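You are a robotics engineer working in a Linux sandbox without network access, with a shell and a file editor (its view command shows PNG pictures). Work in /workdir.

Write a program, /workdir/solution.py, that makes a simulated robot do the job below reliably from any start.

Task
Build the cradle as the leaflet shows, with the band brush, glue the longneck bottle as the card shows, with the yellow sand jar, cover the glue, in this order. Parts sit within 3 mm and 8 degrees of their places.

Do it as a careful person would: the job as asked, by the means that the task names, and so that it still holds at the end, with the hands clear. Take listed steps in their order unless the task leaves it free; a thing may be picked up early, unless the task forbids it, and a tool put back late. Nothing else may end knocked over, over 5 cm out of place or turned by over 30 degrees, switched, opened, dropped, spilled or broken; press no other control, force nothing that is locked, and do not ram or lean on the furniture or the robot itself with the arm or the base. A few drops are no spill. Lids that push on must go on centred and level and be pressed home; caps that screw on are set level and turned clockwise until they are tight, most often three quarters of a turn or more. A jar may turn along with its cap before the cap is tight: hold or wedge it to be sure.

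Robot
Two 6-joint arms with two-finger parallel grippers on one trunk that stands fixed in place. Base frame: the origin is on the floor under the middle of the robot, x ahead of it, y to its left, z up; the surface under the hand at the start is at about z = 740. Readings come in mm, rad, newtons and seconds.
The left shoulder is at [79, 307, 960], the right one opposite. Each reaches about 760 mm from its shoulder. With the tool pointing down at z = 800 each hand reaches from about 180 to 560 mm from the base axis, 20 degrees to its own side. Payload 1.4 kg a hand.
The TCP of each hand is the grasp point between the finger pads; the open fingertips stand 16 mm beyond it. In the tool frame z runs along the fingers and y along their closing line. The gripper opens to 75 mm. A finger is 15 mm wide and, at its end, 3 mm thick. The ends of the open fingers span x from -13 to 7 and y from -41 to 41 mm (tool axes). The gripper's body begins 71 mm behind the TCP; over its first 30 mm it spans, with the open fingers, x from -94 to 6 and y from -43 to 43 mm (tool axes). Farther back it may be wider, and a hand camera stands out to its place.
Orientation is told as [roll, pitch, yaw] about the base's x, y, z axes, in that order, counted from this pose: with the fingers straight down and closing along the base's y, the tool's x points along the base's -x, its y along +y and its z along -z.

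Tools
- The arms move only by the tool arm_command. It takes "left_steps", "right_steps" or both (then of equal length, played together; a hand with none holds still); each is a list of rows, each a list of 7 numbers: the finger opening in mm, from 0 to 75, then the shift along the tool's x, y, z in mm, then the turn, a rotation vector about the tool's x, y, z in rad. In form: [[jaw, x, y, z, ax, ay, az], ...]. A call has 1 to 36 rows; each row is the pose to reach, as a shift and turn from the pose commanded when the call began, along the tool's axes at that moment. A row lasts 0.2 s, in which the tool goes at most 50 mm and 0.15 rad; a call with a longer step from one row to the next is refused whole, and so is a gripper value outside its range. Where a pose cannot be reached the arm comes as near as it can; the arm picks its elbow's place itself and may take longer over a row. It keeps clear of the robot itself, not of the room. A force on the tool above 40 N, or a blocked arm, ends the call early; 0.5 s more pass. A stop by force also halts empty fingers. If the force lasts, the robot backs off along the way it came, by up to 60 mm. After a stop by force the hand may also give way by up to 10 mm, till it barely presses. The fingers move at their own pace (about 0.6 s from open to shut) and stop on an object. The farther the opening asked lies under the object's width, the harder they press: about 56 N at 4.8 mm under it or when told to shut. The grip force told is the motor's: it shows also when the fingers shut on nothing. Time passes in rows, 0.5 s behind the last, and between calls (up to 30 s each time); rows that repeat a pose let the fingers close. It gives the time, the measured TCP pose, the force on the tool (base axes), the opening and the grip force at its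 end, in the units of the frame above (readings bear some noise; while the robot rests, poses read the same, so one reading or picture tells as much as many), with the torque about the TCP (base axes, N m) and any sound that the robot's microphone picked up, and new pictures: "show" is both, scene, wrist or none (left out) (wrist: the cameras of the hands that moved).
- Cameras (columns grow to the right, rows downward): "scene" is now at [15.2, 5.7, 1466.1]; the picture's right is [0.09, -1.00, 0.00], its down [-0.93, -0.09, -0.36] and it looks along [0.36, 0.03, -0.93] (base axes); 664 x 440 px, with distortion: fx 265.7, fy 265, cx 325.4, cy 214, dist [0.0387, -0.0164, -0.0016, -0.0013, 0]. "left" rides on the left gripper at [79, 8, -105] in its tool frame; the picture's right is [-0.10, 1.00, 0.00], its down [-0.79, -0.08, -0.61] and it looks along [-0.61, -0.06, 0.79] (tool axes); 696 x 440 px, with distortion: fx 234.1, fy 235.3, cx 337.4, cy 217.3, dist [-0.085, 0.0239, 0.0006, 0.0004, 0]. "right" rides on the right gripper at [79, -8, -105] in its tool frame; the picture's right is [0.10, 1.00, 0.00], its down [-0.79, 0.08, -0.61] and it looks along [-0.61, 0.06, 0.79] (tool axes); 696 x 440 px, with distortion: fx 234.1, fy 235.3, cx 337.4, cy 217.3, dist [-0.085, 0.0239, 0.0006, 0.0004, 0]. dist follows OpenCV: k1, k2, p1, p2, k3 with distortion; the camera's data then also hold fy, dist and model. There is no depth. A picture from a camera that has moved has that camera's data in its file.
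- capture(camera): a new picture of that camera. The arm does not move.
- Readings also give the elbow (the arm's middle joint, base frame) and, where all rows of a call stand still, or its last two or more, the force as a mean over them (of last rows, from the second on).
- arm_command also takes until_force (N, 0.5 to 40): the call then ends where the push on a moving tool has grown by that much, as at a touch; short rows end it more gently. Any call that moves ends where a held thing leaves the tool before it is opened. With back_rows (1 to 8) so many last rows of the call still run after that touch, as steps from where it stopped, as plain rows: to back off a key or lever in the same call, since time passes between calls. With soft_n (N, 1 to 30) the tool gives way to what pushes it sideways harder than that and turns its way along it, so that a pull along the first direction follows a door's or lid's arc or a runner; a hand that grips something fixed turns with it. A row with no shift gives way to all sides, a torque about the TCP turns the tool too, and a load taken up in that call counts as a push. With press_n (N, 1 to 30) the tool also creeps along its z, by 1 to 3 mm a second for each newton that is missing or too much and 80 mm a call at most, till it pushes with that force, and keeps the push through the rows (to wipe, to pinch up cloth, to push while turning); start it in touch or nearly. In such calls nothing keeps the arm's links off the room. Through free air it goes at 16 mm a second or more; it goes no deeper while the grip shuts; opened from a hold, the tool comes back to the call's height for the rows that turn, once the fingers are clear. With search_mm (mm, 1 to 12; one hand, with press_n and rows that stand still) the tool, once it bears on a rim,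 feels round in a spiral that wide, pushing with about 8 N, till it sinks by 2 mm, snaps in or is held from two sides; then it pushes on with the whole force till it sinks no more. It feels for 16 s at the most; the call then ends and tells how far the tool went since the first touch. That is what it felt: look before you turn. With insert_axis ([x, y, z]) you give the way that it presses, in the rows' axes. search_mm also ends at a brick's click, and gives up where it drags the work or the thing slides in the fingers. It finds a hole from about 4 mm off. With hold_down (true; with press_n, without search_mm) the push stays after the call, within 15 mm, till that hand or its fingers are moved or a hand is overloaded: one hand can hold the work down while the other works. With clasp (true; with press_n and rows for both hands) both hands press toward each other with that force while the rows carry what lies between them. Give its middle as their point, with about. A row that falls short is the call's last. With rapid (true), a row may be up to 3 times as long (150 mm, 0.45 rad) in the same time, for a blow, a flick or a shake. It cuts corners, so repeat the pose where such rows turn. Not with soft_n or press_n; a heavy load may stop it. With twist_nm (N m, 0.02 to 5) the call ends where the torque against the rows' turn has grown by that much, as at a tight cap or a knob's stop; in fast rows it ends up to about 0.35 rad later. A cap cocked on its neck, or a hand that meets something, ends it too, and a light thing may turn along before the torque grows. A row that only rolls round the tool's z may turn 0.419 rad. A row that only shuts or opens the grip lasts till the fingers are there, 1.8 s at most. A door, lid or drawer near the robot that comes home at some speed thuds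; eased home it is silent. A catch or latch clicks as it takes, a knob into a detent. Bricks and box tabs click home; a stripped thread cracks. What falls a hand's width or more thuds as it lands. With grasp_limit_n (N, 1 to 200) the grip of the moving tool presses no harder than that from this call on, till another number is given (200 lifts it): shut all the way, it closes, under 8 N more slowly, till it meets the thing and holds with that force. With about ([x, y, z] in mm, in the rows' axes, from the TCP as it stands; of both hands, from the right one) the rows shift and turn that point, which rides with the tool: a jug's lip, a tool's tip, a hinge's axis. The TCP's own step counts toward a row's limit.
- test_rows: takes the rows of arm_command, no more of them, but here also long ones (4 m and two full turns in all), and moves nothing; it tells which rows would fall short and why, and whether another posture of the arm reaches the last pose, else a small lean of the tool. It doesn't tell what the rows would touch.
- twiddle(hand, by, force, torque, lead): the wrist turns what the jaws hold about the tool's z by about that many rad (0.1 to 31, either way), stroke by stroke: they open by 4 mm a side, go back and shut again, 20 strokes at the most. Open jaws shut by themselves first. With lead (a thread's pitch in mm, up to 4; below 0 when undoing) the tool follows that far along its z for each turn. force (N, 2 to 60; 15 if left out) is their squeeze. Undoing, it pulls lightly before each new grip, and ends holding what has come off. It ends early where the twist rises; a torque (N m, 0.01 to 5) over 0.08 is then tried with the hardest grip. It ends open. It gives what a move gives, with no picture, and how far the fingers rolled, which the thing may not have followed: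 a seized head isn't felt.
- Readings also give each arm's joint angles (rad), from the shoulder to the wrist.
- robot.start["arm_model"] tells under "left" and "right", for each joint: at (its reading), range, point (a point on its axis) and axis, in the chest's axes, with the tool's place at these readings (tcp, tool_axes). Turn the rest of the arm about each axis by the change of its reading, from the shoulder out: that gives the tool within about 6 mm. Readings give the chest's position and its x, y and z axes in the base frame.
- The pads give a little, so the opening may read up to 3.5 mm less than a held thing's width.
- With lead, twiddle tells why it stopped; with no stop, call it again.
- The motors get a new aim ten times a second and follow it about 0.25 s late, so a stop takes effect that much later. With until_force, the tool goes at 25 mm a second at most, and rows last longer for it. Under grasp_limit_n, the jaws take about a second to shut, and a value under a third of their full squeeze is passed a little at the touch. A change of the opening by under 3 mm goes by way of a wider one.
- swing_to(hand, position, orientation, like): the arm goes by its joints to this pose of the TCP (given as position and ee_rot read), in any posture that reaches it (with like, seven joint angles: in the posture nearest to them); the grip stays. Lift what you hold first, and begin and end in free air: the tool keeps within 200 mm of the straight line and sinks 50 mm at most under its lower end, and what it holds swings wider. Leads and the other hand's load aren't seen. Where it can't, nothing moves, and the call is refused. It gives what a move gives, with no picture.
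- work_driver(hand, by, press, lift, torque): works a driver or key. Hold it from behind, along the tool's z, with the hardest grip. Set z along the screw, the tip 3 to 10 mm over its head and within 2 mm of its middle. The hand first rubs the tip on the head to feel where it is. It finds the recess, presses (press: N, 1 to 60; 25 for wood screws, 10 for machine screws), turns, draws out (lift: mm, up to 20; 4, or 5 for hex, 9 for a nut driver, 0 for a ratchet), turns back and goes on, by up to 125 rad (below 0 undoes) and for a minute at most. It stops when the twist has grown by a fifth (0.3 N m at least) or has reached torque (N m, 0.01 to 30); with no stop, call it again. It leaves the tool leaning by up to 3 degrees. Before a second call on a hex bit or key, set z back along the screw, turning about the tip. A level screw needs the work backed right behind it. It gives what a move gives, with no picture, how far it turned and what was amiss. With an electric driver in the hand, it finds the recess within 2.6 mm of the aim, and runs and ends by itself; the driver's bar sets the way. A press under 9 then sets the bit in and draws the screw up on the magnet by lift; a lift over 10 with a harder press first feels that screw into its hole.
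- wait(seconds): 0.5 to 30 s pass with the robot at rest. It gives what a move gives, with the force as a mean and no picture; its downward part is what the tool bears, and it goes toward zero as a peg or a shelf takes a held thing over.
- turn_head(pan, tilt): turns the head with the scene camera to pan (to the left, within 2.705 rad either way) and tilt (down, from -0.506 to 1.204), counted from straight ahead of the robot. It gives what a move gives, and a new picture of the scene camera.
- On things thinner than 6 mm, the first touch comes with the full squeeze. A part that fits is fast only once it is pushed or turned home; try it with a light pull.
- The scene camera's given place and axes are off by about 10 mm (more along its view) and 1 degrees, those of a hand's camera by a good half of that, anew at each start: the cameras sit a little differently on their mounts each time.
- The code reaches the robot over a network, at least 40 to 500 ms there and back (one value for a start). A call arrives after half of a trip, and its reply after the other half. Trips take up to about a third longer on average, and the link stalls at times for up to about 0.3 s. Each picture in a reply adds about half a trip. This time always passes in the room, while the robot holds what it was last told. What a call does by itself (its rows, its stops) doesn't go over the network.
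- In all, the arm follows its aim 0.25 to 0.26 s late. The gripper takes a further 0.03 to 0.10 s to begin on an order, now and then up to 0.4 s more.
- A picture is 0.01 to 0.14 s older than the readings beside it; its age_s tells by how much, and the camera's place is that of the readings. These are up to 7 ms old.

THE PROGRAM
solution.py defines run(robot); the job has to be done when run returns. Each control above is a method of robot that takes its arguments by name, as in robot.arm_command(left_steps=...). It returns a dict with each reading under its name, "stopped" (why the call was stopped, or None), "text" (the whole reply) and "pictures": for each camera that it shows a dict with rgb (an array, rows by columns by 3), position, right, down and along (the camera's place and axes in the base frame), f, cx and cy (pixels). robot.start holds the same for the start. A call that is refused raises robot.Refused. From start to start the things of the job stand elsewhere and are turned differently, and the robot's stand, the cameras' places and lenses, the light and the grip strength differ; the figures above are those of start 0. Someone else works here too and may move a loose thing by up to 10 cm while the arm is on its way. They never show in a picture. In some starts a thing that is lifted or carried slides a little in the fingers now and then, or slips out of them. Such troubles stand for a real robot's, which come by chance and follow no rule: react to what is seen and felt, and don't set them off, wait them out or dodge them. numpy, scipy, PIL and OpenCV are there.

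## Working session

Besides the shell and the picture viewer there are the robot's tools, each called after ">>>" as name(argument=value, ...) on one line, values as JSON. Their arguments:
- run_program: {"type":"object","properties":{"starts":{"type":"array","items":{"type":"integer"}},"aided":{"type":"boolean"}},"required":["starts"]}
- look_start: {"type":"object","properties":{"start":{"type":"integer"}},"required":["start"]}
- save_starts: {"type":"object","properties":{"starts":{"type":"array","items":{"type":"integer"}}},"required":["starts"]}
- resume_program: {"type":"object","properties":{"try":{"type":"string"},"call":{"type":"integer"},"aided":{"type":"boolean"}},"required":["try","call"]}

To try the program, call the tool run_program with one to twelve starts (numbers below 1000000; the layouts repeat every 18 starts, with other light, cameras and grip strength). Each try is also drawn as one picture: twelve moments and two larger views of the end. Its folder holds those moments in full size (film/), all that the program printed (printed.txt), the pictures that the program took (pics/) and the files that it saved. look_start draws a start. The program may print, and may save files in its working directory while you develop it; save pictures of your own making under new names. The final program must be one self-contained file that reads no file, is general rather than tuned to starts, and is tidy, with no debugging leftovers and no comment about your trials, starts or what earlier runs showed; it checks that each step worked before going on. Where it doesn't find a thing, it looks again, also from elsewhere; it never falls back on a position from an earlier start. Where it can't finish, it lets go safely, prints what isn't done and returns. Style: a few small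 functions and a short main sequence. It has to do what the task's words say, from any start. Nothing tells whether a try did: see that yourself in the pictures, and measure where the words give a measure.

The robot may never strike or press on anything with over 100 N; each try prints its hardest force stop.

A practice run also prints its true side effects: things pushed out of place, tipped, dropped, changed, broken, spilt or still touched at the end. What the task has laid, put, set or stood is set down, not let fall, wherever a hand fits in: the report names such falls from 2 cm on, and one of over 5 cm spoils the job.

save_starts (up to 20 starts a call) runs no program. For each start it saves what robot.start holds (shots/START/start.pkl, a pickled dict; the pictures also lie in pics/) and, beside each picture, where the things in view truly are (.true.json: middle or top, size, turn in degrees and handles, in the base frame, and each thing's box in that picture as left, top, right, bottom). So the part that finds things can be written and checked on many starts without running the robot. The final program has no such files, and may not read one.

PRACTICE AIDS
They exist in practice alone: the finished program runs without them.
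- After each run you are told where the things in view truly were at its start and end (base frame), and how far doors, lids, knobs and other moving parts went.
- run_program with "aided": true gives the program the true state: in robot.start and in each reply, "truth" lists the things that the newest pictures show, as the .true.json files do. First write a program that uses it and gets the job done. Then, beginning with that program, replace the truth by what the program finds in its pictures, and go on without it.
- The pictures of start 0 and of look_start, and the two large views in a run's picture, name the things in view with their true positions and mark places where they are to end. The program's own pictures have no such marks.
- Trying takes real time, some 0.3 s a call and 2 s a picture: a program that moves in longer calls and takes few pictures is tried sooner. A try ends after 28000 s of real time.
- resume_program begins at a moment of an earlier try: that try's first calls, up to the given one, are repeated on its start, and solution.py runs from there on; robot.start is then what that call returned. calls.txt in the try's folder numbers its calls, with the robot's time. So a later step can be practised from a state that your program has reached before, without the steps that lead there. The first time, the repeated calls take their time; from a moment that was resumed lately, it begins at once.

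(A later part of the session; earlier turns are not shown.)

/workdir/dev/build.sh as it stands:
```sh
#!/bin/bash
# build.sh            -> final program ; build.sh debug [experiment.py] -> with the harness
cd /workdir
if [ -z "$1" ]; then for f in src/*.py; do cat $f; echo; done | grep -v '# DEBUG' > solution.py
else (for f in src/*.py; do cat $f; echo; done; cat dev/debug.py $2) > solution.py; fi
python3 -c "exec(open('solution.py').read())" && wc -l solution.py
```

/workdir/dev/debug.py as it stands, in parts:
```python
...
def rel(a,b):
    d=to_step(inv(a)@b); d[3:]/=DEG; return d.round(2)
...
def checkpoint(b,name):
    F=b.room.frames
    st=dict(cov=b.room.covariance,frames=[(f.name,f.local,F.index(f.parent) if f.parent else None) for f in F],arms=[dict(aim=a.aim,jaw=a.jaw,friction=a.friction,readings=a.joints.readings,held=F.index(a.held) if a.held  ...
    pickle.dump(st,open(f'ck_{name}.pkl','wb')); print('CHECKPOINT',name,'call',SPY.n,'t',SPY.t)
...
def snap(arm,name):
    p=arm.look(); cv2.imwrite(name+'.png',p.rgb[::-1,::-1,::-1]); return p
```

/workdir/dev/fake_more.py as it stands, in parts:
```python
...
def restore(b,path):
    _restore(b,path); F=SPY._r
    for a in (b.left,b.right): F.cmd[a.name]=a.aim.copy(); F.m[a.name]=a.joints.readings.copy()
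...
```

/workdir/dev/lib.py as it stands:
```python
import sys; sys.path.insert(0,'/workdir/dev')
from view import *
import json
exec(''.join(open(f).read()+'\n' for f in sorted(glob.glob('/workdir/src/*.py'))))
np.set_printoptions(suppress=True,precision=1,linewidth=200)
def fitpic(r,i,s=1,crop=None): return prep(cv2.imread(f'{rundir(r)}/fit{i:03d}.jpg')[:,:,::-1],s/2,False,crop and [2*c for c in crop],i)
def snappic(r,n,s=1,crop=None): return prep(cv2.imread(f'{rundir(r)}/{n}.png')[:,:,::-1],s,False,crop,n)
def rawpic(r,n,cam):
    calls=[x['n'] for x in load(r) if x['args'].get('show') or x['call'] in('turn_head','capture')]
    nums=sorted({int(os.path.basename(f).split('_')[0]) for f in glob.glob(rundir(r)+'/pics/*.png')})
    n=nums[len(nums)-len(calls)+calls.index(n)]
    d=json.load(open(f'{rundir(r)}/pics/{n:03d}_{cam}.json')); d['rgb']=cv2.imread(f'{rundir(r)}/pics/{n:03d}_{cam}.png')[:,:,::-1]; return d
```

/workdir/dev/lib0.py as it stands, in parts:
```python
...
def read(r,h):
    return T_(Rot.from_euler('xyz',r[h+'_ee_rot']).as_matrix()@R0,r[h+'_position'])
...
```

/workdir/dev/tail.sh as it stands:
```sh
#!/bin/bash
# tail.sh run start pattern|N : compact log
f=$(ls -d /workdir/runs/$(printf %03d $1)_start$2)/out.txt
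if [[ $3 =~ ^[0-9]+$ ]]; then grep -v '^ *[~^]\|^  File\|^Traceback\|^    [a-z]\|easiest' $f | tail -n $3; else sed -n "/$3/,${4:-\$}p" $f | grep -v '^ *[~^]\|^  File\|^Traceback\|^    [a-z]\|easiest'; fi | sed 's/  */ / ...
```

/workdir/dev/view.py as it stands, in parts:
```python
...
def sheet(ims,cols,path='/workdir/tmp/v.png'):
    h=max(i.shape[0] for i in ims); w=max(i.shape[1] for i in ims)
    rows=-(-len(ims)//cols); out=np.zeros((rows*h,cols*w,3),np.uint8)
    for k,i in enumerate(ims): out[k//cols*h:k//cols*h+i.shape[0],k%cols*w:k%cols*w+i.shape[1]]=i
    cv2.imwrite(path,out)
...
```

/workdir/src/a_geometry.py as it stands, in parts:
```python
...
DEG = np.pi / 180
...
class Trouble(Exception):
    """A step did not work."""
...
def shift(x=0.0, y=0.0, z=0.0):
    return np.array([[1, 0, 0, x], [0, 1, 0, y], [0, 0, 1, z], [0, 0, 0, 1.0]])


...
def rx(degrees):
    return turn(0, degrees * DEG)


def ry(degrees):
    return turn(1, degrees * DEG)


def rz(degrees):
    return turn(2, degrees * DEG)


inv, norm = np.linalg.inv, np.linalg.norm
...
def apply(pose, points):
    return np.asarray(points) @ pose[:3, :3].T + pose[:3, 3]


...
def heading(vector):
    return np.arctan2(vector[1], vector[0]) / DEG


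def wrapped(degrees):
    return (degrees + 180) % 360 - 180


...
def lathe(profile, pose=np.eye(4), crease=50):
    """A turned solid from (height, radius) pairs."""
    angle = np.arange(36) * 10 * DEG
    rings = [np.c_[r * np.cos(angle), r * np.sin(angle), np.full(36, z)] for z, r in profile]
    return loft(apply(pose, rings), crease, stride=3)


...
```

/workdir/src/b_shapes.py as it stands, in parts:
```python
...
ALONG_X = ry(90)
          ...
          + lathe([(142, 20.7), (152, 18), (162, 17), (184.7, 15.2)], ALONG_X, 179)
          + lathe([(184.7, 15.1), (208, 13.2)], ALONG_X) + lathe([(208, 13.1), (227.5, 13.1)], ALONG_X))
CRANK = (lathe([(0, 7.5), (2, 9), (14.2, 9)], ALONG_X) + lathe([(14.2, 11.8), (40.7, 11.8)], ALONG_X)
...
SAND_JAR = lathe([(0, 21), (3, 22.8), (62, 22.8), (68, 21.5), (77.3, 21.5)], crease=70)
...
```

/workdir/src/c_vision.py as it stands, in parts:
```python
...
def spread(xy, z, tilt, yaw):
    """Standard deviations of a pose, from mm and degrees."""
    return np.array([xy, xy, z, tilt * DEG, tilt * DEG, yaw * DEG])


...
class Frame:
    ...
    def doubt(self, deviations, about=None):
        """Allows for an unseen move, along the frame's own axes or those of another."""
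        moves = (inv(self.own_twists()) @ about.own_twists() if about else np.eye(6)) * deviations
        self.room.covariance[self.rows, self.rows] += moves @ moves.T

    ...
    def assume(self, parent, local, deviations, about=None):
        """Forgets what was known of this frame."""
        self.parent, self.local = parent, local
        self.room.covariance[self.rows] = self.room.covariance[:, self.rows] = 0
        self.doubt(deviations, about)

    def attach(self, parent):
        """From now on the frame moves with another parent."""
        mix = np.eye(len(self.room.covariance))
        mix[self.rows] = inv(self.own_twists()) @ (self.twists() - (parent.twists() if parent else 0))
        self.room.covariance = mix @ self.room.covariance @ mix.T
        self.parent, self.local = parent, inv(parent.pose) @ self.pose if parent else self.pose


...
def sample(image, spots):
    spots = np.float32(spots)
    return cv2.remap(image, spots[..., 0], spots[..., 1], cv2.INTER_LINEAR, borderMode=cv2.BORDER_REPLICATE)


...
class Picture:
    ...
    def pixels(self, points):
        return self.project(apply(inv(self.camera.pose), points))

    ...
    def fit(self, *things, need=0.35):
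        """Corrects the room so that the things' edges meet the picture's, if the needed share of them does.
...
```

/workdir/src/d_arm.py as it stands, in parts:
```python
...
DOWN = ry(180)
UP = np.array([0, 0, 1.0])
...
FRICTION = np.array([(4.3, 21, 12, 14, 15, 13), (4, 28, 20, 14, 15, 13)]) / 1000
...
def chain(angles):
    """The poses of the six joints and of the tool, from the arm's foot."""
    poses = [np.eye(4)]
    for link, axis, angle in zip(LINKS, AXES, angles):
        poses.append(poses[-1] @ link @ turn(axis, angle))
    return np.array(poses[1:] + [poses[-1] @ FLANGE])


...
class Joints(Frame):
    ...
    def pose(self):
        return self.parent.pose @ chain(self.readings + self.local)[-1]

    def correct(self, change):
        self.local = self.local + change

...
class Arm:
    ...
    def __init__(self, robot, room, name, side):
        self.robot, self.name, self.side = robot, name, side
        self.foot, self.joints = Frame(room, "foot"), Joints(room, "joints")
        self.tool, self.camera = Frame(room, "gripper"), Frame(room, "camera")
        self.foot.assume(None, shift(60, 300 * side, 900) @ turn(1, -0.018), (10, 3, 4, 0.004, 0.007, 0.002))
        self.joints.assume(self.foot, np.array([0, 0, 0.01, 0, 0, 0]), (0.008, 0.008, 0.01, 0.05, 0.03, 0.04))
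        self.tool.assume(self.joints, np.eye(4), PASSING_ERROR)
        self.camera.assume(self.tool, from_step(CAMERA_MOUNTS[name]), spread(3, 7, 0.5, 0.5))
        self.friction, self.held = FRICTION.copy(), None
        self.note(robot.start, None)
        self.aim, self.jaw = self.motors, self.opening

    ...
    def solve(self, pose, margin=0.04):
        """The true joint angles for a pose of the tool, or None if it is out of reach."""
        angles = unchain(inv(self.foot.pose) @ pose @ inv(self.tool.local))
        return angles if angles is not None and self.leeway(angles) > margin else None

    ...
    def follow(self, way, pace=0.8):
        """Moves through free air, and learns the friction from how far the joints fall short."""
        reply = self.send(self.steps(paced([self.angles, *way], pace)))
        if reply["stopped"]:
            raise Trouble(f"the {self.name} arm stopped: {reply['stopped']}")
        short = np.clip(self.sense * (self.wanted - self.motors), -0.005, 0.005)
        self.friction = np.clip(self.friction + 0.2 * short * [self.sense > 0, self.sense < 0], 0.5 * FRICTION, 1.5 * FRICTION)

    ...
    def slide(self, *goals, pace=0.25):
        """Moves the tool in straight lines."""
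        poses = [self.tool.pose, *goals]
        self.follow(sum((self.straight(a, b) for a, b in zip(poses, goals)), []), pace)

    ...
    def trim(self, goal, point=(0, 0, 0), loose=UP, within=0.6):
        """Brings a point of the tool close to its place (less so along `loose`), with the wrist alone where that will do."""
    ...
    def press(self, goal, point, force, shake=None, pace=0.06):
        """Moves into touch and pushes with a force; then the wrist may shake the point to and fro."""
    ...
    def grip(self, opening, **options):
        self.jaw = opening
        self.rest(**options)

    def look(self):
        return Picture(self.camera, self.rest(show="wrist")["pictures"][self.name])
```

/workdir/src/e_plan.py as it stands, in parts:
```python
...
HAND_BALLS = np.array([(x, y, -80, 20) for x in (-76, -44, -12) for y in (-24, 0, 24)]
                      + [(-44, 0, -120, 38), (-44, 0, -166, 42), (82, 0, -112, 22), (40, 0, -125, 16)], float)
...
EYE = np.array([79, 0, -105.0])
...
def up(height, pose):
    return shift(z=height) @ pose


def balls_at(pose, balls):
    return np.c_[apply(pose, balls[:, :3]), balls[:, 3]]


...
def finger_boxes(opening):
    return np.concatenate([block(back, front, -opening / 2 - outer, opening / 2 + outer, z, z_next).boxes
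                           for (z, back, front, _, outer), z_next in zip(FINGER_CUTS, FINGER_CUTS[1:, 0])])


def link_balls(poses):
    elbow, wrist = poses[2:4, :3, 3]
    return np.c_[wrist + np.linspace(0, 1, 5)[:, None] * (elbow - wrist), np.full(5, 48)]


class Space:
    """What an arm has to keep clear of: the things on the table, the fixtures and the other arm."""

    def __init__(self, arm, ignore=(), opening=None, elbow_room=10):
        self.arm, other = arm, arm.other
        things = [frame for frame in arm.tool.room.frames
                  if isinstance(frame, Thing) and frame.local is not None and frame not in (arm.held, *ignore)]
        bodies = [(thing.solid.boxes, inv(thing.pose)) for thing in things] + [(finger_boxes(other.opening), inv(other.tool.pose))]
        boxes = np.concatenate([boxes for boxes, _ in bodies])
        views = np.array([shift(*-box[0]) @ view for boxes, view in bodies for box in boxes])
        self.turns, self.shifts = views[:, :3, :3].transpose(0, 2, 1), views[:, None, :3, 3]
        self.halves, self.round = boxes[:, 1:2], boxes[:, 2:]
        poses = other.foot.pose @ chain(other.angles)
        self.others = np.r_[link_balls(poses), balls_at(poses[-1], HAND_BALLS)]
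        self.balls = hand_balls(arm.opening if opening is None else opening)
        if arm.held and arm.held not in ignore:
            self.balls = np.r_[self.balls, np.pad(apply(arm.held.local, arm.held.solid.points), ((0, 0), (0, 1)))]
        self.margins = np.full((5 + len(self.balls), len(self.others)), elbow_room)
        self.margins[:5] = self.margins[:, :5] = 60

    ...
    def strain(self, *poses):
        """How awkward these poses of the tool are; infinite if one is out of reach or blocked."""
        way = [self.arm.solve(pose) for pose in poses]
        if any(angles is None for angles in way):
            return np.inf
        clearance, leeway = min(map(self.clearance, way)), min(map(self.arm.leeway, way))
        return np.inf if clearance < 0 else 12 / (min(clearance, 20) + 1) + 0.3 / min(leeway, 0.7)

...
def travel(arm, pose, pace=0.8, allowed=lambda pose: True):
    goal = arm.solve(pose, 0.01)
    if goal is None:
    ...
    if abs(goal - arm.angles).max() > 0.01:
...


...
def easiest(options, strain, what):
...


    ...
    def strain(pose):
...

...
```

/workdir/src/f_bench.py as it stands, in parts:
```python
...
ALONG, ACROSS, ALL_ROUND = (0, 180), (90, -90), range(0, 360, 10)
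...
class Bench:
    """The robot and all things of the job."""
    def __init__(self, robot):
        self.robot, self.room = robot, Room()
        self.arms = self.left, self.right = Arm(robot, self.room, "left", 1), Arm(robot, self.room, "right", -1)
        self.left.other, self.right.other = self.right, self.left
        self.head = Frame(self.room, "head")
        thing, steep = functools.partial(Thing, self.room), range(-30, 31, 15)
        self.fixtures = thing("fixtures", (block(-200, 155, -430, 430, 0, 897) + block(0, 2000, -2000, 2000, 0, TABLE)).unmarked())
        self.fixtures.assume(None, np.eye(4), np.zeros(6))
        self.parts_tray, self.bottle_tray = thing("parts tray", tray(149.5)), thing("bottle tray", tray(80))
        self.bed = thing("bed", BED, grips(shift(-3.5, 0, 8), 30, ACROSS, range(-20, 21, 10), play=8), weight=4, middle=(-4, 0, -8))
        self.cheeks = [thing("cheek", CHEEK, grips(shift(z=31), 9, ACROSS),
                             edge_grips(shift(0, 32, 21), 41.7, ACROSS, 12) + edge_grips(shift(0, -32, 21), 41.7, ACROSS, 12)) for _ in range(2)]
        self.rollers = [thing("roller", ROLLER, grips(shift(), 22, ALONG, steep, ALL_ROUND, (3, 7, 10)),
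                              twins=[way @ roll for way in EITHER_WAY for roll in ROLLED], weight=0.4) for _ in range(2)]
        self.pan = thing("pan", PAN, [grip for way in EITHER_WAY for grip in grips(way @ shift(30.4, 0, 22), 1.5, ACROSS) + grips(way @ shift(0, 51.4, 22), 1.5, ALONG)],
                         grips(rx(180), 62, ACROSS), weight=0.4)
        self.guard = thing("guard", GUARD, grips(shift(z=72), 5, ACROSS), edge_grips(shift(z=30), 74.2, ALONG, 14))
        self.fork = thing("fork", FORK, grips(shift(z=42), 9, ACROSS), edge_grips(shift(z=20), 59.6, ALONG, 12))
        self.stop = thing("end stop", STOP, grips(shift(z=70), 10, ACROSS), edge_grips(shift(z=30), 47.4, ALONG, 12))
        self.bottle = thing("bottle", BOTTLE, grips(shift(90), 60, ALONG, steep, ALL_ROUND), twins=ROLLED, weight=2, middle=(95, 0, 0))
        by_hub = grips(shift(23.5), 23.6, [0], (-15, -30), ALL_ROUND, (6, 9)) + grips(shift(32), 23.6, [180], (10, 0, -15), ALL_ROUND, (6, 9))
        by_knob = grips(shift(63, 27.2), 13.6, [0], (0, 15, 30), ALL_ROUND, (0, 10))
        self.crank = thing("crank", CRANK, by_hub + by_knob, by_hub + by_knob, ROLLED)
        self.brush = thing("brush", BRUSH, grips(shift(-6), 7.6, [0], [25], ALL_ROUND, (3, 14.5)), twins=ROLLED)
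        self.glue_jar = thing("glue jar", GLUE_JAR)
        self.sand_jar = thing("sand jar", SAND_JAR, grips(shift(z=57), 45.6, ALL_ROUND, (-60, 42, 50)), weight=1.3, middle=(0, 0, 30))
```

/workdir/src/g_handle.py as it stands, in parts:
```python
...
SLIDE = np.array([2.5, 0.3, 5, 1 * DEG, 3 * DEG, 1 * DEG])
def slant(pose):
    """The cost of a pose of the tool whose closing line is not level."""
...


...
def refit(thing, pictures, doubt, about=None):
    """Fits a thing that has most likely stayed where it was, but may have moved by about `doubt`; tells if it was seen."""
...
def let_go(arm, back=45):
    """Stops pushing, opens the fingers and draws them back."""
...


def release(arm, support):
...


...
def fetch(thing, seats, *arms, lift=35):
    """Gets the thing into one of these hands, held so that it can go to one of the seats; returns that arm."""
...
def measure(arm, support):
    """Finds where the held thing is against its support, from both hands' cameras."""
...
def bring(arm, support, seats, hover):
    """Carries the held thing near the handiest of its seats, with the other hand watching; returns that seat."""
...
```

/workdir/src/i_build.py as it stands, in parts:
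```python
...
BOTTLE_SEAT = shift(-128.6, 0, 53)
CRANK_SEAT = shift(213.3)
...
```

View /workdir/tmp/v.png

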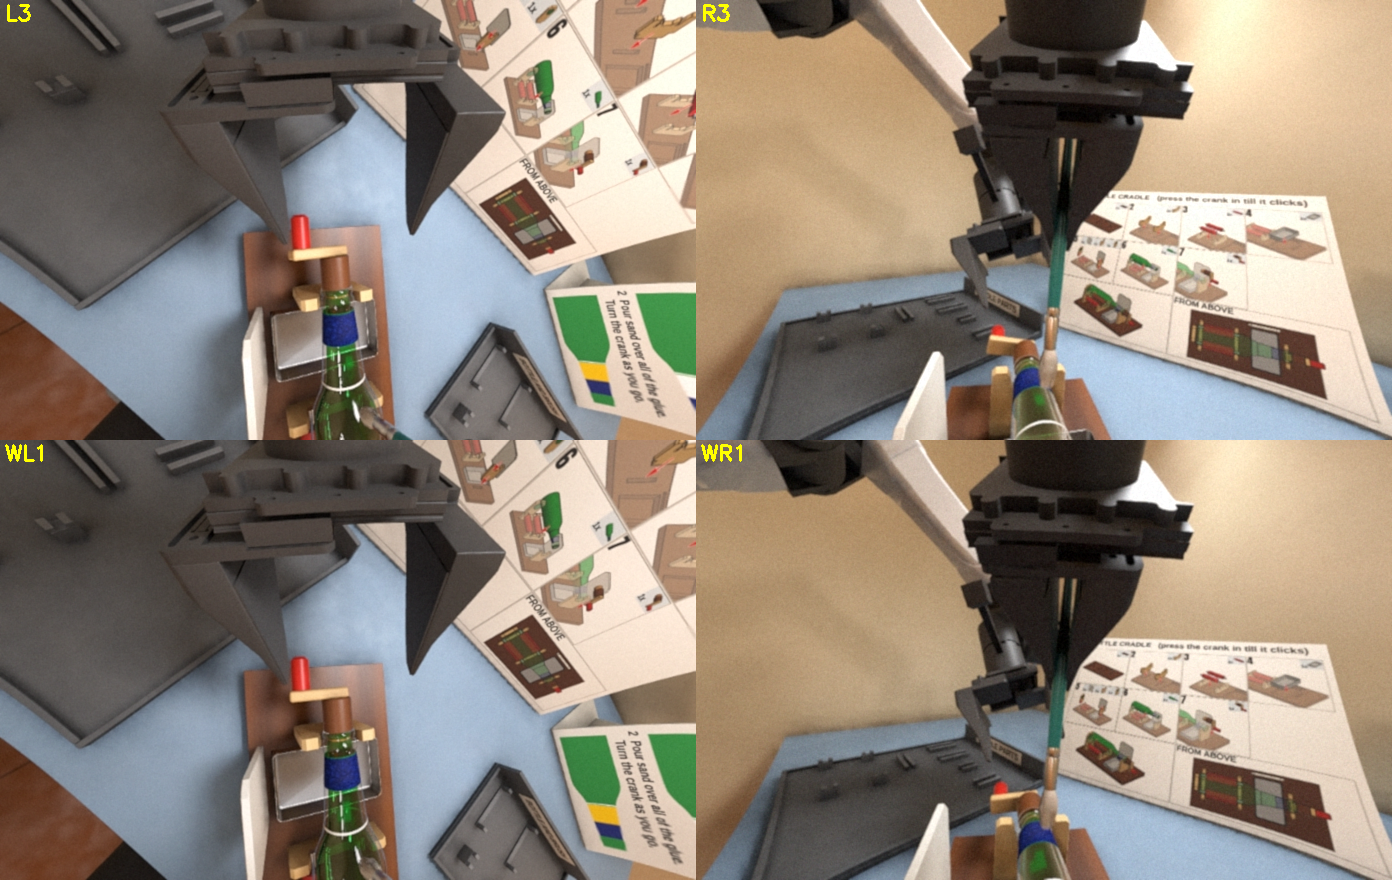

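```bash
cd /workdir && python3 - <<'E'
import re
def sub(f,a,b):
    s=open(f).read(); assert a in s,(f,a); open(f,'w').write(s.replace(a,b))
sub('src/e_plan.py','''        bodies = [(thing.solid.boxes, inv(thing.pose)) for thing in things] + [(finger_boxes(other.opening), inv(other.tool.pose))]
''','''        postures = [other.foot.pose @ chain(angles) for angles in (other.angles, *other.sweep)]
        bodies = [(thing.solid.boxes, inv(thing.pose)) for thing in things]
        bodies += [(finger_boxes(other.opening), inv(poses[-1])) for poses in postures]
''')
sub('src/e_plan.py','''        poses = other.foot.pose @ chain(other.angles)
        self.others = np.r_[link_balls(poses), balls_at(poses[-1], HAND_BALLS)]
''','''        self.others = np.concatenate([*map(link_balls, postures), *(balls_at(poses[-1], HAND_BALLS) for poses in postures)])
''')
sub('src/e_plan.py','self.margins[:5] = self.margins[:, :5] = 60','self.margins[:5] = self.margins[:, :5 * len(postures)] = 60')
sub('src/e_plan.py','the fixtures and the other arm."""','the fixtures, and the other arm all along its sweep."""')
sub('src/d_arm.py','self.friction, self.held = FRICTION.copy(), None','self.friction, self.held, self.sweep = FRICTION.copy(), None, []')
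sub('src/b_shapes.py','''          + lathe([(184.7, 15.1)''','''          + lathe([(151, 18.4), (153, 18)], ALONG_X)
          + lathe([(184.7, 15.1)''')
sub('src/f_bench.py','''(-60, 42, 50)), weight=1.3, middle=(0, 0, 30))
''','''(-60, 42, 50)),
                              twins=[rz(yaw) for yaw in ALL_ROUND], weight=1.3, middle=(0, 0, 30))
        self.glued, self.sanded = [], []
''')
E
cat > src/j_glue.py <<'E'
# ---------------------------------------------------------------- turning the bottle

CRANK_PLACE = BOTTLE_SEAT @ CRANK_SEAT
STROKE = 52


def roll_of(crank):
    return heading(crank.local[1:3, 1])


def at_knob(bed, crank_place, lean=8):
    return bed.pose @ shift(*apply(crank_place, (65, 27.2, 0))) @ rx(-lean) @ ry(25) @ DOWN


def crank_sweep(arm, bed):
    """Joint angles that span what the arm goes through as it turns the crank."""
    return [arm.solve(at_knob(bed, CRANK_PLACE @ rx(roll), lean)) for roll, lean in ((90, 8), (180, 8), (270, 8), (0, 60), (90, 60))]


def see_crank(bench):
    picture = bench.left.look()
    picture.fit(bench.bed, bench.fork, bench.pan)
    if not refit(bench.crank, [picture], np.array([3, 1, 1, 0.4, 0.01, 0.01])):
        raise Trouble("the crank is not where it was")
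    print('   crank', rel(CRANK_PLACE, bench.crank.local), truth_in_bed(bench))  # DEBUG


def push_bottle_home(bench):
    """With the knob in the hand, brings back a bottle that has crept away from the end stop."""
    arm, crank, axis = bench.left, bench.crank, bench.bed.pose[:3, 0]
    start, creep = arm.tool.pose, crank.local[0, 3] - CRANK_PLACE[0, 3]
    for force in (1, 2, 3, 4):
        arm.press(shift(*-creep * axis) @ start, (0, 0, 0), -force * axis)
        moved = (arm.tool.place - start[:3, 3]) @ axis
        print('   home', creep, force, moved)  # DEBUG
        if creep + moved < 0.5:
            break
    arm.follow([arm.angles])
    crank.correct([moved, 0, 0, 0, 0, 0])
    crank.doubt(np.array([1, 0, 0, 0.03, 0, 0]))
    see_crank(bench)


def hold_knob(bench):
    """Pinches the crank's knob with the hand rolled back, ready for a stroke."""
    arm, bed, crank = bench.left, bench.bed, bench.crank
    if arm.jaw > 0:
        arm.jaw = 32
        travel(arm, at_knob(bed, crank.local) @ shift(z=-35))
        see_crank(bench)
    arm.grip(26)
    arm.slide(at_knob(bed, crank.local), pace=0.6)
    see_crank(bench)
    arm.trim(at_knob(bed, crank.local), loose=arm.tool.pose[:3, 2], within=0.9)
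    arm.grip(0, grasp_limit_n=15)
    if abs(arm.opening - 13) > 3:
        raise Trouble("missed the crank's knob")
    if crank.local[0, 3] > CRANK_PLACE[0, 3] + 1.5:
        push_bottle_home(bench)


def turn_bottle(bench, angle):
    """Rolls the hand that holds the knob about the bottle's axis."""
    arm, crank, start = bench.left, bench.crank, bench.left.tool.pose
    arm.slide(*[crank.pose @ rx(-part) @ inv(crank.pose) @ start for part in np.linspace(0, angle, 7)[1:]], pace=0.5)
    print('   turned', rel(np.eye(4), inv(crank.pose) @ arm.tool.pose @ inv(start) @ crank.pose))  # DEBUG
    crank.assume(bench.bed, shift(crank.local[0, 3], 0, CRANK_PLACE[2, 3]) @ rx(roll_of(crank) - angle),
                 np.array([1.2, 0.4, 0.4, 0.08, 0.005, 0.005]))


def widest_gap(rolls):
    rolls = np.sort(np.mod(rolls, 360))
    return np.diff(rolls, append=rolls[0] + 360).max() if len(rolls) else 360


# ---------------------------------------------------------------- glue and sand

TIP = np.array([-91.5, 0, 0])
WHITE_LINE, BLUE_BAND = 153, 184.7
BAND_MIDDLE = (WHITE_LINE + BLUE_BAND) / 2
BRUSH_REACH = 4.2


def neck_top(bench, along):
    """The top of the bottle's neck at this length, in the bed's axes."""
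    radius = np.interp(along, (152, 162, 184.7), (18, 17, 15.2))
    return apply(inv(bench.bed.pose) @ bench.bottle.pose, (along, 0, 0)) + radius * UP


def standing(yaw, lean):
    """The pose of the brush with its tip on the origin."""
    return rz(yaw) @ ry(lean - 90) @ shift(*-TIP)


def dip(arm, jar):
    brush, space = arm.held, Space(arm, [jar])

    def at(yaw, back, height, lean):
        return shift(*jar.place) @ rz(yaw) @ shift(-back, 0, height) @ standing(0, lean) @ inv(brush.local)

    yaw = easiest([(0, yaw) for yaw in ALL_ROUND], lambda yaw: space.strain(at(yaw, 25, 120, 30), at(yaw, 5, 52, 15)), "dip the brush")
    travel(arm, at(yaw, 25, 120, 30))
    picture = arm.look()
    if not (refit(jar, [picture], spread(5, 0.1, 0.1, 0)) and refit(brush, [picture], SLIDE, arm.tool)):
        raise Trouble("the brush is not over the glue jar")
    arm.slide(at(yaw, 0, 110, 15), at(yaw, 5, 52, 15))
    arm.slide(at(yaw, 0, 110, 15), at(yaw, 25, 120, 30))
    print('   bristles', bristles(picture, brush), bristles(snap(arm, f'dip{SPY.n}'), brush))  # DEBUG


def bristles(picture, brush):
    return sample(picture.rgb, picture.pixels(apply(brush.pose, np.linspace((-87, 0, 0), (-77, 0, 0), 12)))[None])[0].mean(0)


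def glue_line(bench, stance):
    """Glues the top line of the band, from each of its edges to its middle."""
    arm, bed, brush = bench.right, bench.bed, bench.brush

    def at(along, height):
        return bed.pose @ shift(*neck_top(bench, along) + height * UP) @ stance @ inv(brush.local)

    arm.slide(at(WHITE_LINE + BRUSH_REACH, 7))
    picture, tip = arm.look(), apply(brush.local, TIP)
    picture.fit(bench.bottle, bench.crank, bench.fork, bench.guard, bed)
    if not refit(brush, [picture], SLIDE, arm.tool) or norm(apply(brush.local, TIP) - tip) > 2:
        raise Trouble("the brush slid in the fingers")
    for edge, way in ((WHITE_LINE, 1), (BLUE_BAND, -1)):
        start, end = edge + way * BRUSH_REACH, BAND_MIDDLE + way * 3
        arm.slide(at(start, 5))
        arm.trim(at(start, 4), tip)
        arm.slide(at(start, -0.5), pace=0.06)
        dbg = [apply(inv(bed.pose) @ brush.pose, TIP) - neck_top(bench, start)]  # DEBUG
        arm.press(at(start, -0.5), tip, -1.5 * UP)
        dbg += [apply(inv(bed.pose) @ brush.pose, TIP) - neck_top(bench, start)]  # DEBUG
        arm.press(at(end, -0.5), tip, -1.5 * UP)
        dbg += [apply(inv(bed.pose) @ brush.pose, TIP) - neck_top(bench, end)]  # DEBUG
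        arm.slide(at(end, 7))
        print('   stroke', way, *np.round(dbg, 1))  # DEBUG
    bench.glued.append(roll_of(bench.crank))


def glue_part(bench):
    """Dips the brush and glues as much of the band as one dip is good for."""
    bed, brush, top = bench.bed, bench.brush, shift(*neck_top(bench, BAND_MIDDLE))
    seats = [top @ standing(yaw, lean) for yaw in range(-40, 41, 10) for lean in (15, 22)]
    arm = fetch(brush, bed.pose @ seats, bench.right)
    dip(arm, bench.glue_jar)
    stance = inv(top) @ bring(arm, bed, seats, shift(z=22))
    print('   stance', rel(np.eye(4), stance @ ry(90)), apply(brush.local, TIP))  # DEBUG
    measure(arm, bed)
    print('   tip', apply(brush.local, TIP))  # DEBUG
    for line in range(6):
        if line % 3 == 0:
            hold_knob(bench)
        glue_line(bench, stance)
        if widest_gap(bench.glued) < 21:
            break
        turn_bottle(bench, STROKE / 3)
    let_go(bench.left, 35)


def put_back(arm, support, home):
    """Sets the held tool down where it was."""
    thing = arm.held

    def at(seat, height):
        return up(height, support.pose @ seat @ inv(thing.local))

    space = Space(arm, [thing], arm.opening + 10)
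    seat = easiest([(slant(at(seat, 0)), seat) for seat in home @ thing.twins],
                   lambda seat: space.strain(at(seat, 3), at(seat, 40)), f"put the {thing.name} back")
    travel(arm, at(seat, 40), allowed=unspilt(thing))
    picture = arm.look()
    picture.fit(support)
    refit(thing, [picture], SLIDE, arm.tool)
    arm.slide(at(seat, 10))
    arm.trim(at(seat, 10))
    arm.slide(at(seat, -1), pace=0.06)
    release(arm, support)


def unspilt(thing):
    return lambda pose: thing.solid is not SAND_JAR or (pose @ thing.local)[2, 2] > 0.5


def pouring(bench, way, tilt, along=BAND_MIDDLE):
    """The pose of the sand jar that is tipped over the neck; `way` is the direction of the stream and the side of the lip."""
    lip = neck_top(bench, along) + (22 + 85 * max(0, np.cos((tilt - 10) * DEG))) * UP
    return bench.bed.pose @ shift(*lip) @ rz(way[0]) @ shift(-7) @ ry(tilt) @ shift(-21.5, 0, -77.3) @ rz(way[1])


def pour_ways(bench, grip):
    """The options of pouring with the jar in this grip, and their strain."""
    space, ways = Space(bench.right, [bench.sand_jar], 46), itertools.product((-120, -105, -90, 90, 105, 120), ALL_ROUND)
    options = [(cost + abs(abs(way[0]) - 90) / 20, way) for way in ways if (cost := slant(pouring(bench, way, 90) @ grip)) < 3]
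    return options, lambda way: space.strain(*[pouring(bench, way, tilt) @ grip for tilt in (126, 100, 60, 25)])
E
cat > tmp/e.py <<'E'
def truth_in_bed(b):
    T={t['name']:t for t in TRUTH['now']}; o=[]
    for n in ('longneck bottle','crank cork'):
        if n in T: o.append(((np.array(T[n]['centre'])-(383,24,809))@rz(56)[:3,:3]).round(1))
    return o
def view(b,y,r,d):
    R=b.right; bed=b.bed; R.jaw=20; sp=Space(R,opening=20)
    views=[(abs(dd-d)/20+abs(rr-r)/15+abs(wrapped(yy-y))/30,bed.pose@shift(44,0,53)@rz(yy)@ry(rr-90)@shift(z=dd)@ry(a)@DOWN@shift(*-EYE)) for yy in range(0,360,15) for rr in (30,40,50,60,70,80) for dd in (120,140,160,180,210) for a in (10,22)]
    travel(R,easiest(views,sp.strain,'see')); print('eye',apply(inv(bed.pose),R.camera.place))
def experiment(robot):
    b=Bench(robot); L=b.left; R=b.right; bed=b.bed
    restore(b,'/workdir/runs/013_start23/ck_built.pkl')
    b.brush_home=b.brush.local
    b.crank.attach(bed); b.bottle.assume(b.crank,inv(CRANK_SEAT),spread(.5,.3,.2,.2))
    L.sweep=crank_sweep(L,bed)
    while widest_gap(b.glued)>21: glue_part(b); print('glued',np.round(b.glued))
    put_back(R,b.bottle_tray,b.brush_home); checkpoint(b,'glued')
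    view(b,-60,60,130)
    for i in range(7): hold_knob(b); snap(R,f'V{i}').fit(b.bottle,bed,b.fork,b.pan); checkpoint(b,f'V{i}'); turn_bottle(b,52)
E
cp tmp/e.py dev/e9.py; dev/build.sh debug tmp/e.py && time python3 dev/fake.py 5 | grep -v 'stroke\|turned\|crank' | tail -40
```

```text
1510 solution.py
  easiest dip the brush 1.08
   bristles [81.42 49.   33.58] [81.42 49.   33.58]
  easiest bring the brush 1.0
  easiest see the brush 4.38
   stance [ 18.14 -15.22  88.38   5.24  14.38 -39.77] [77.62 -0.24 38.18]
   tip [77.62 -0.24 38.18]
glued [ 61.  43.  26.   9.  -9. -26.]
  easiest dip the brush 1.08
   bristles [81.42 49.   33.58] [81.42 49.   33.58]
  easiest bring the brush 1.0
  easiest see the brush 4.32
   stance [ 18.14 -15.22  88.38   5.24  14.38 -39.77] [77.62 -0.24 38.18]
   tip [77.62 -0.24 38.18]
glued [  61.   43.   26.    9.   -9.  -26.  -43.  -61.  -78.  -95. -113. -130.]
  easiest dip the brush 1.08
   bristles [81.42 49.   33.58] [81.42 49.   33.58]
  easiest bring the brush 1.0
  easiest see the brush 4.3
   stance [ 18.14 -15.22  88.38   5.24  14.38 -39.77] [77.62 -0.24 38.18]
   tip [77.62 -0.24 38.18]
glued [  61.   43.   26.    9.   -9.  -26.  -43.  -61.  -78.  -95. -113. -130. -147. -165.  178.  161.  143.  126.]
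  easiest dip the brush 1.08
   bristles [81.42 49.   33.58] [81.42 49.   33.58]
  easiest bring the brush 1.0
  easiest see the brush 4.44
   stance [ 18.14 -15.22  88.38   5.24  14.38 -39.77] [77.62 -0.24 38.18]
   tip [77.62 -0.24 38.18]
glued [  61.   43.   26.    9.   -9.  -26.  -43.  -61.  -78.  -95. -113. -130. -147. -165.  178.  161.  143.  126.  109.   91.   74.]
  easiest put the brush back 1.94
CHECKPOINT glued call 378 t 611.900000000001
  easiest see 3.57
eye [ 40.41  67.13 159.81]
CHECKPOINT V0 call 386 t 624.5000000000013
CHECKPOINT V1 call 392 t 635.6000000000015
CHECKPOINT V2 call 398 t 646.7000000000018
CHECKPOINT V3 call 404 t 657.800000000002
CHECKPOINT V4 call 411 t 669.8500000000023
CHECKPOINT V5 call 418 t 681.7000000000025
CHECKPOINT V6 call 424 t 692.6000000000028
END calls 425 t 696.5500000000028 cpu 9
real	0m8.803s
user	0m9.150s
sys	0m0.088s
```

>>> resume_program(try="013_start23", call=332, aided=true)

```text
start 23: the program ran to its end; ended at 797 s after 46 calls; force stops 0; side effects: cradle crank is still touched; picture: runs/023_start23/film.png
truly, at the start (base frame, mm): cradle bed middle [387.0, 42.0, 748.0], turned 87.0 degrees; roller cheek middle [489.0, 447.0, 767.0], turned -87.0 degrees; roller cheek middle [491.0, 392.0, 767.0], turned -87.0 degrees; rubber roller middle [311.0, 406.0, 762.0], turned -48.0 degrees; rubber roller middle [365.0, 409.0, 762.0], turned -48.0 degrees; end stop middle [494.0, 337.0, 789.0], turned -87.0 degrees; neck fork middle [497.0, 277.0, 780.0], turned -87.0 degrees; catch pan middle [349.0, 278.0, 757.0], turned -87.0 degrees; sand guard middle [413.0, 411.0, 794.0], turned -87.0 degrees; longneck bottle middle [543.0, -253.0, 779.0], turned 106.0 degrees; crank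 cork middle [355.0, -425.0, 751.0], turned 106.0 degrees; band brush middle [470.0, -212.0, 765.0], turned 90.0 degrees; yellow sand jar middle [387.0, -175.0, 779.0], turned 75.0 degrees; glue jar middle [315.0, -280.0, 787.0], turned 110.0 degrees; cradle parts tray middle [418.0, 349.0, 761.0], turned -87.0 degrees; bottle and brush tray middle [515.0, -255.0, 761.0], turned -90.0 degrees
truly, at the end (base frame, mm): cradle bed middle [383.0, 24.0, 748.0], turned 56.0 degrees; roller cheek middle [318.0, -74.0, 767.0], turned -124.0 degrees; roller cheek middle [370.0, 4.0, 767.0], turned -124.0 degrees; rubber roller middle [323.0, -22.0, 776.0], turned 147.0 degrees; end stop middle [306.0, -91.0, 789.0], turned -124.0 degrees; neck fork middle [433.0, 98.0, 781.0], turned -124.0 degrees; catch pan middle [407.0, 59.0, 757.0], turned -124.0 degrees; sand guard middle [353.0, 95.0, 794.0], turned 56.0 degrees; longneck bottle middle [373.0, 9.0, 809.0], turned 147.0 degrees; crank cork middle [441.0, 128.0, 816.0], turned 147.0 degrees; band brush middle [395.0, 65.0, 924.0], turned -86.0 degrees; yellow sand jar middle [387.0, -175.0, 779.0], turned 75.0 degrees; cradle parts tray middle [418.0, 349.0, 761.0], turned -87.0 degrees; bottle cradle leaflet middle [757.0, 84.0, 873.0], turned -75.0 degrees; glue jar middle [315.0, -280.0, 787.0], turned 110.0 degrees; bottle and brush tray middle [514.0, -255.0, 761.0], turned -90.0 degrees
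```

```bash
cd /workdir && dev/tail.sh 23 23 50
```

```text
 fit1 [2] brush+bottle tray 2 0.84 [0.4 -0.5 0.2 0 0 0 ] T [-2.3 4 -0.2]
 fit2 [2] brush 1 0.85 [0.1 0 -0.1 0 0 0 ] T [-2.3 4.1 -0.2]
 fit3 [4] brush 1 0.87 [0 0.5 -0.2 0 0 0.1] T [-2.4 4.1 -0.2]
 fit4 [6] brush 1 0.70 [0.1 -0.1 -0.2 0 0 0.1] T [-2.3 4.1 -0.2]
 fit5 [13] glue jar 1 0.43 [-1.3 -2.9 -0.9 0 0 0.1] T [-4.6 2.2 0 ]
 fit6 [13] glue jar 1 0.52 [-1.6 -1 -0.5 0 0.1 0 ] T [-3.4 2.9 0 ]
 fit7 [13] glue jar 1 0.51 [-1.6 -1 -0.5 0 0.1 0 ] T [-3.4 2.9 0 ]
 fit8 [13] brush 1 0.71 [-0.3 -1.3 -0.8 -0.1 0.2 0 ] T [-3.5 0.8 0.2]
 fit9 [13] brush 1 0.73 [-1.8 -1.2 -5.5 -0.2 1.3 -0.1] T [-5.1 -2.1 3.7]
 fit10 [13] brush 1 0.73 [-1.6 -1.2 -5.5 -0.2 1.4 -0.1] T [-5.2 -2.2 3.6]
 bristles [92.33 56.58 30.42] [203.17 173.83 144.25]
 stance [18.14 15.22 88.38 -5.24 14.38 39.77] [76.83 0.68 41.2 ]
 fit11 [20] bed 1 0.95 [0.7 -0.3 0.3 0 -0.1 0 ] T [-3.3 2.3 0 ]
 fit12 [20] bed 1 None FAIL [0 0 0 0 0 -0.] T [-3.3 2.3 0 ]
 fit13 [20] bed 1 0.95 [1.2 -0.2 0.1 0 0 0.1] T [-4 1.6 0 ]
 fit14 [20] bed 1 None FAIL [0 0 0 0 0 -0.] T [-4 1.6 0 ]
 fit15 [20] bed 1 None FAIL [0 0 0 0 0 -0.] T [-3.3 2.4 0 ]
 fit16 [20] bed 1 0.95 [1.2 -0.2 0.1 0 0 0.1] T [-4 1.6 0 ]
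 fit17 [20] brush 1 0.64 [-0.2 0 -0.7 -0.1 -0.1 0.2] T [-1.3 0.4 1.4]
 fit18 [20] brush 1 0.88 [2.3 -1.1 2.7 0 0.7 0.1] T [-1.7 1.6 -0.2]
 tip [76.77 0.31 39.88]
 fit19 [22] bed+fork 3 0.81 [-1.6 0.5 0.3 0.1 0.1 -0.1] T [-3.2 2.5 0 ]
 fit20 [22] crank 1 0.83 [-0.9 -0.2 0.1 -0.1 -0.1 0.3] T [-3.5 3.3 0.6]
 crank [-4.94 -0.17 -1.08 60.55 -0.01 0.1 ] [array([-20.2, -0.4, 0 ]), array([117.3, 6.7, 10 ])]
 fit21 [25] bed+fork 3 0.85 [1.6 -0.2 0.4 0 0 0 ] T [-3.4 2.3 0 ]
 fit22 [25] crank 1 0.80 [0.1 0.5 0.1 -0.6 0.2 0 ] T [-3.4 2.8 0.3]
 crank [-4.83 0 -0.68 59.98 0.13 0.17] [array([-20.2, -0.4, 0 ]), array([117.3, 6.7, 10 ])]
 fit23 [29] bottle+crank 5 0.72 [1.2 1.2 -0.8 -0.1 -0.1 0.3] T [-3.5 2.1 0 ]
 fit24 [29] brush 1 0.61 [-0.2 0 -0.3 -0.1 0.1 0.1] T [-2.8 1 0.7]
 fit25 [29] brush 1 0.70 [-0.6 -0.2 -1.7 -0.1 0.6 0.4] T [-2.8 -0.3 1.4]
 fit26 [29] brush 1 0.66 [0 -0.2 -1 -0.1 0.5 0.5] T [-2.8 0.3 0.6]
 stroke 1 [1.2 1 0.9] [1.6 0.5 0.6] [-4.8 0.5 -1.3]
 stroke -1 [2.1 -0.9 1.1] [-0.7 -1.5 -0.1] [3.1 0.6 -0.9]
 turned [0.28 -0.14 1.4 -17.32 0.13 -0.3 ]
 fit27 [46] bottle+crank 5 0.74 [2.4 0.3 -0.5 -1.8 0 0.6] T [-2.9 2.4 -0.4]
 fit28 [46] brush 1 0.67 [0.5 0 0.4 0 0.4 0 ] T [-2.6 -0.9 0.5]
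 fit29 [46] brush 1 0.70 [1.4 -0.1 0.6 0 1.7 0 ] T [-2.7 -1 -0.4]
 fit30 [46] brush 1 0.73 [0.9 0 0.2 0 1.5 0 ] T [-2.6 -1.3 0.1]
<run_path>.Trouble: the brush slid in the fingers
END calls 46 t 796.8 cpu 6
```

```bash
cd /workdir && python3 -c "
exec(open('dev/lib.py').read())
ims=[fitpic(23,i,2,(230,220,470,440)) for i in (6,9,23,25,27,30)]
sheet(ims,3)
"
```

```text
(no output)
```

View /workdir/tmp/v.png

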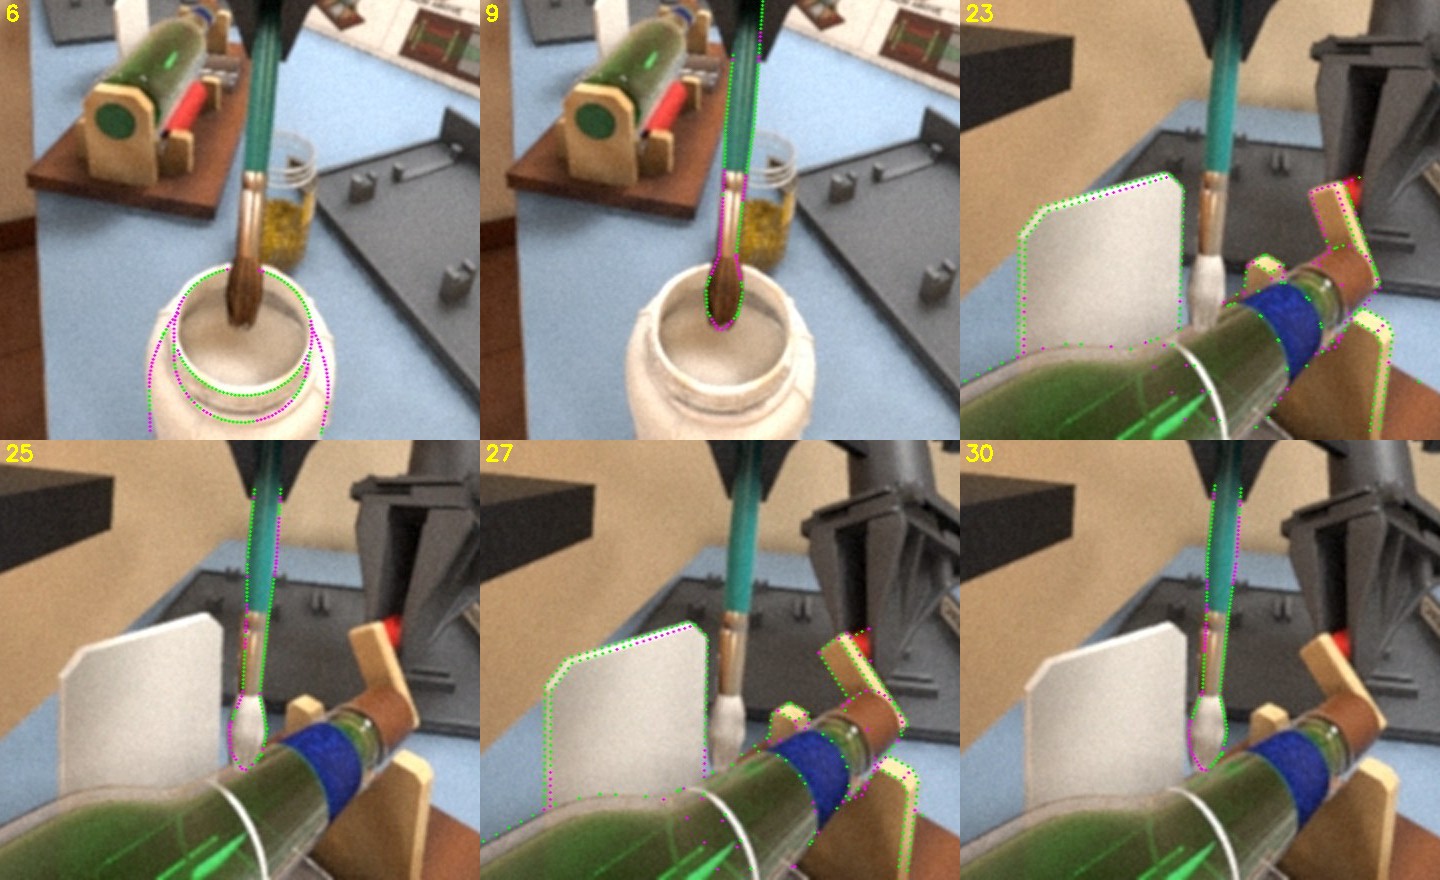

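```bash
cd /workdir && cat dev/calib.py | head -85; python3 -c "
exec(open('dev/lib.py').read())
ims=[fitpic(23,18,2,(150,0,550,440)),fitpic(23,3,2,(150,0,550,440))]
sheet(ims,2)
"
```

```text
import sys; sys.path.insert(0,'/workdir/dev')
from view import *
import lib0
exec(open('/workdir/src/a_geometry.py').read()); exec(open('/workdir/src/c_vision.py').read())
np.set_printoptions(suppress=True,linewidth=200,precision=2)
def mount(h):
    s=lib0.SIDE[h]; rv={'left':[-.497,-.5475,1.602],'right':[-.5335,-.4837,1.4157]}[h]
    return from_step([79,8*s,-105,*rv])
def bed_solid(v):
    S=block(-150,150,-72,72,-16,0)
    for x,y,w,l in np.reshape(v,(-1,4)): S=S+mark(oblong(x-w/2,x+w/2,y-l/2,y+l/2,0))
    return S
BED=[-136.8,0,9.5,32.4, -118,0,9.5,70.4, -26,0,9.5,70.4, 40.7,0,63.2,105, 40.7,62.5,75,6, 88,0,9.5,48.4]
def overlay(pic,lasts,s=1.5,crop=None,flip=True,label=None):
    im=cv2.resize(np.ascontiguousarray(pic.rgb[:,:,::-1]),None,fx=s,fy=s,interpolation=cv2.INTER_CUBIC)
    for px,gaps,clear,share in lasts:
        for p,g,c in zip(px,gaps,clear):
            cv2.circle(im,tuple(np.int32(((p+.5)*s-.5)*8)),7,(0,255,0) if c>.3 and abs(g)<1 else (255,0,255),-1,cv2.LINE_AA,3)
    if flip: im=im[::-1,::-1]
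    if crop: im=im[int(crop[1]*s):int(crop[3]*s),int(crop[0]*s):int(crop[2]*s)]
    im=np.ascontiguousarray(im)
    if label is not None: cv2.putText(im,str(label),(5,20),0,.6,(0,255,255),2)
    return im
def outline_ix(self, thing, triangles, count=250):
        seen = inv(self.camera.pose) @ thing.pose
        edges = thing.solid.edges
        facing = (edges[:, 2:] * unit(inv(seen)[:3, 3] - edges[:, :2].mean(1))[:, None]).sum(2)
        ix=np.flatnonzero((facing.max(1) > 0) & ((facing.min(1) <= 0) | thing.solid.sharp & (facing.min(1) > 0.15))); edges=edges[ix]
        lengths = norm(np.diff(self.project(apply(seen, edges[:, :2])), axis=1)[:, 0], axis=1) + 1e-9
        marks = np.arange(0.5, lengths.sum(), max(2.0, lengths.sum() / count))
        which = np.searchsorted(lengths.cumsum(), marks); t=((lengths.cumsum()[which] - marks) / lengths[which])[:, None]
        along = edges[which, 1] - edges[which, 0]
        points = edges[which, 1] - along * t
        keep = self.shows(self.project(apply(seen, points)))
        keep[keep] = ~hidden(apply(seen, points[keep]), triangles)
        return points[keep], unit(along[keep]), ix[which[keep]], t[keep]
def batch(views,make,v0,sig,reaches=(3,3,2,2,1.5,1,1,1),far=330):
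    """views: list of (pic, things) each with own room whose covariance is the prior about its present state; make(v)->{name:solid}"""
    v=np.array(v0,float); sig=np.ones(len(v))*sig
    st=[[getattr(pic,'prior',None) or pic.room.state(),None] for pic,_ in views]
    for s,(pic,_) in zip(st,views):
        s[1]=np.concatenate([to_step(inv(a)@f.local) for a,f in zip(s[0][0],pic.room.frames)])
    for reach in reaches:
        S=make(v); D={k:[] for k in S}
        for j in range(len(v)):
            S2=make(v+.01*np.eye(len(v))[j])
            for k in S: D[k].append((S2[k].edges[:,:2]-S[k].edges[:,:2])*100)
        D={k:np.array(d) for k,d in D.items()}
        H=np.diag(1/sig**2); b=H@(np.array(v0)-v); back=[]; res=[]
        for s,(pic,things) in zip(st,views):
            room=pic.room; room.restore(*s)
            for f in room.frames:
                if f.name in S: f.solid=S[f.name]
            view=inv(pic.camera.pose); tri=np.concatenate([apply(view@f.pose,f.solid.triangles) for f in room.frames])
            A=[];B=[];G=[];W=[]; pic.lasts=[]
            for th in things:
                if norm(th.place-pic.camera.place)>far: continue
                pts,dirs,ix,t=outline_ix(pic,th,tri)
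                if len(pts)<10: continue
                px,n,mv=pic.linearise([(th,pts,dirs)]); g,c=pic.nearest_edges(px,n,reach)
                sl=np.einsum('nji,ni->nj',(pic.pixels(apply(th.pose,pts[:,None]+.01*np.eye(3)))-px[:,None])*100,n)
                B.append(np.einsum('knj,nj->nk',D[th.name][:,ix,1]*(1-t)+D[th.name][:,ix,0]*t,sl)); A.append(np.einsum('ni,nij->nj',n,mv)); G.append(g); W.append(c/(1+(g/(.6*reach))**2)**2)
                pic.lasts.append((px,g,c,0))
            if not A: back.append(None); continue
            A,B,G,W=map(np.concatenate,(A,B,G,W)); res.append(G[W>.2]); G=G+A@s[1]; Pr=s[0][1]
            Q=Pr@inv(np.eye(len(Pr))+(A.T*W)@A@Pr); AB=(A.T*W)@B; AG=(A.T*W)@G
            H=H+(B.T*W)@B-AB.T@Q@AB; b=b+(B.T*W)@G-AB.T@Q@AG; back.append((Q,AB,AG))
        dv=np.linalg.solve(H,b); v=v+dv
        for s,k in zip(st,back):
            if k: s[1]=k[0]@(k[2]-k[1]@dv)
        res=np.concatenate(res)
    print('n',len(res),'rms',res.std())
    for s,(pic,_) in zip(st,views): pic.room.restore(*s); pic.change=s[1]
    return v,np.sqrt(np.diag(inv(H)))
def fingers(v,jaw):
    S=block(-94,8,-60,60,-200,-58).unmarked()
    for s in (1,-1):
        rings=[[(xb,s*(jaw/2+i),z),(xf,s*(jaw/2+i),z),(xf,s*(jaw/2+t),z),(xb,s*(jaw/2+i+1.5),z)][::s] for z,xb,xf,i,t in np.reshape(v,(-1,5))]
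        S=S+loft(rings,179)
    return S
```

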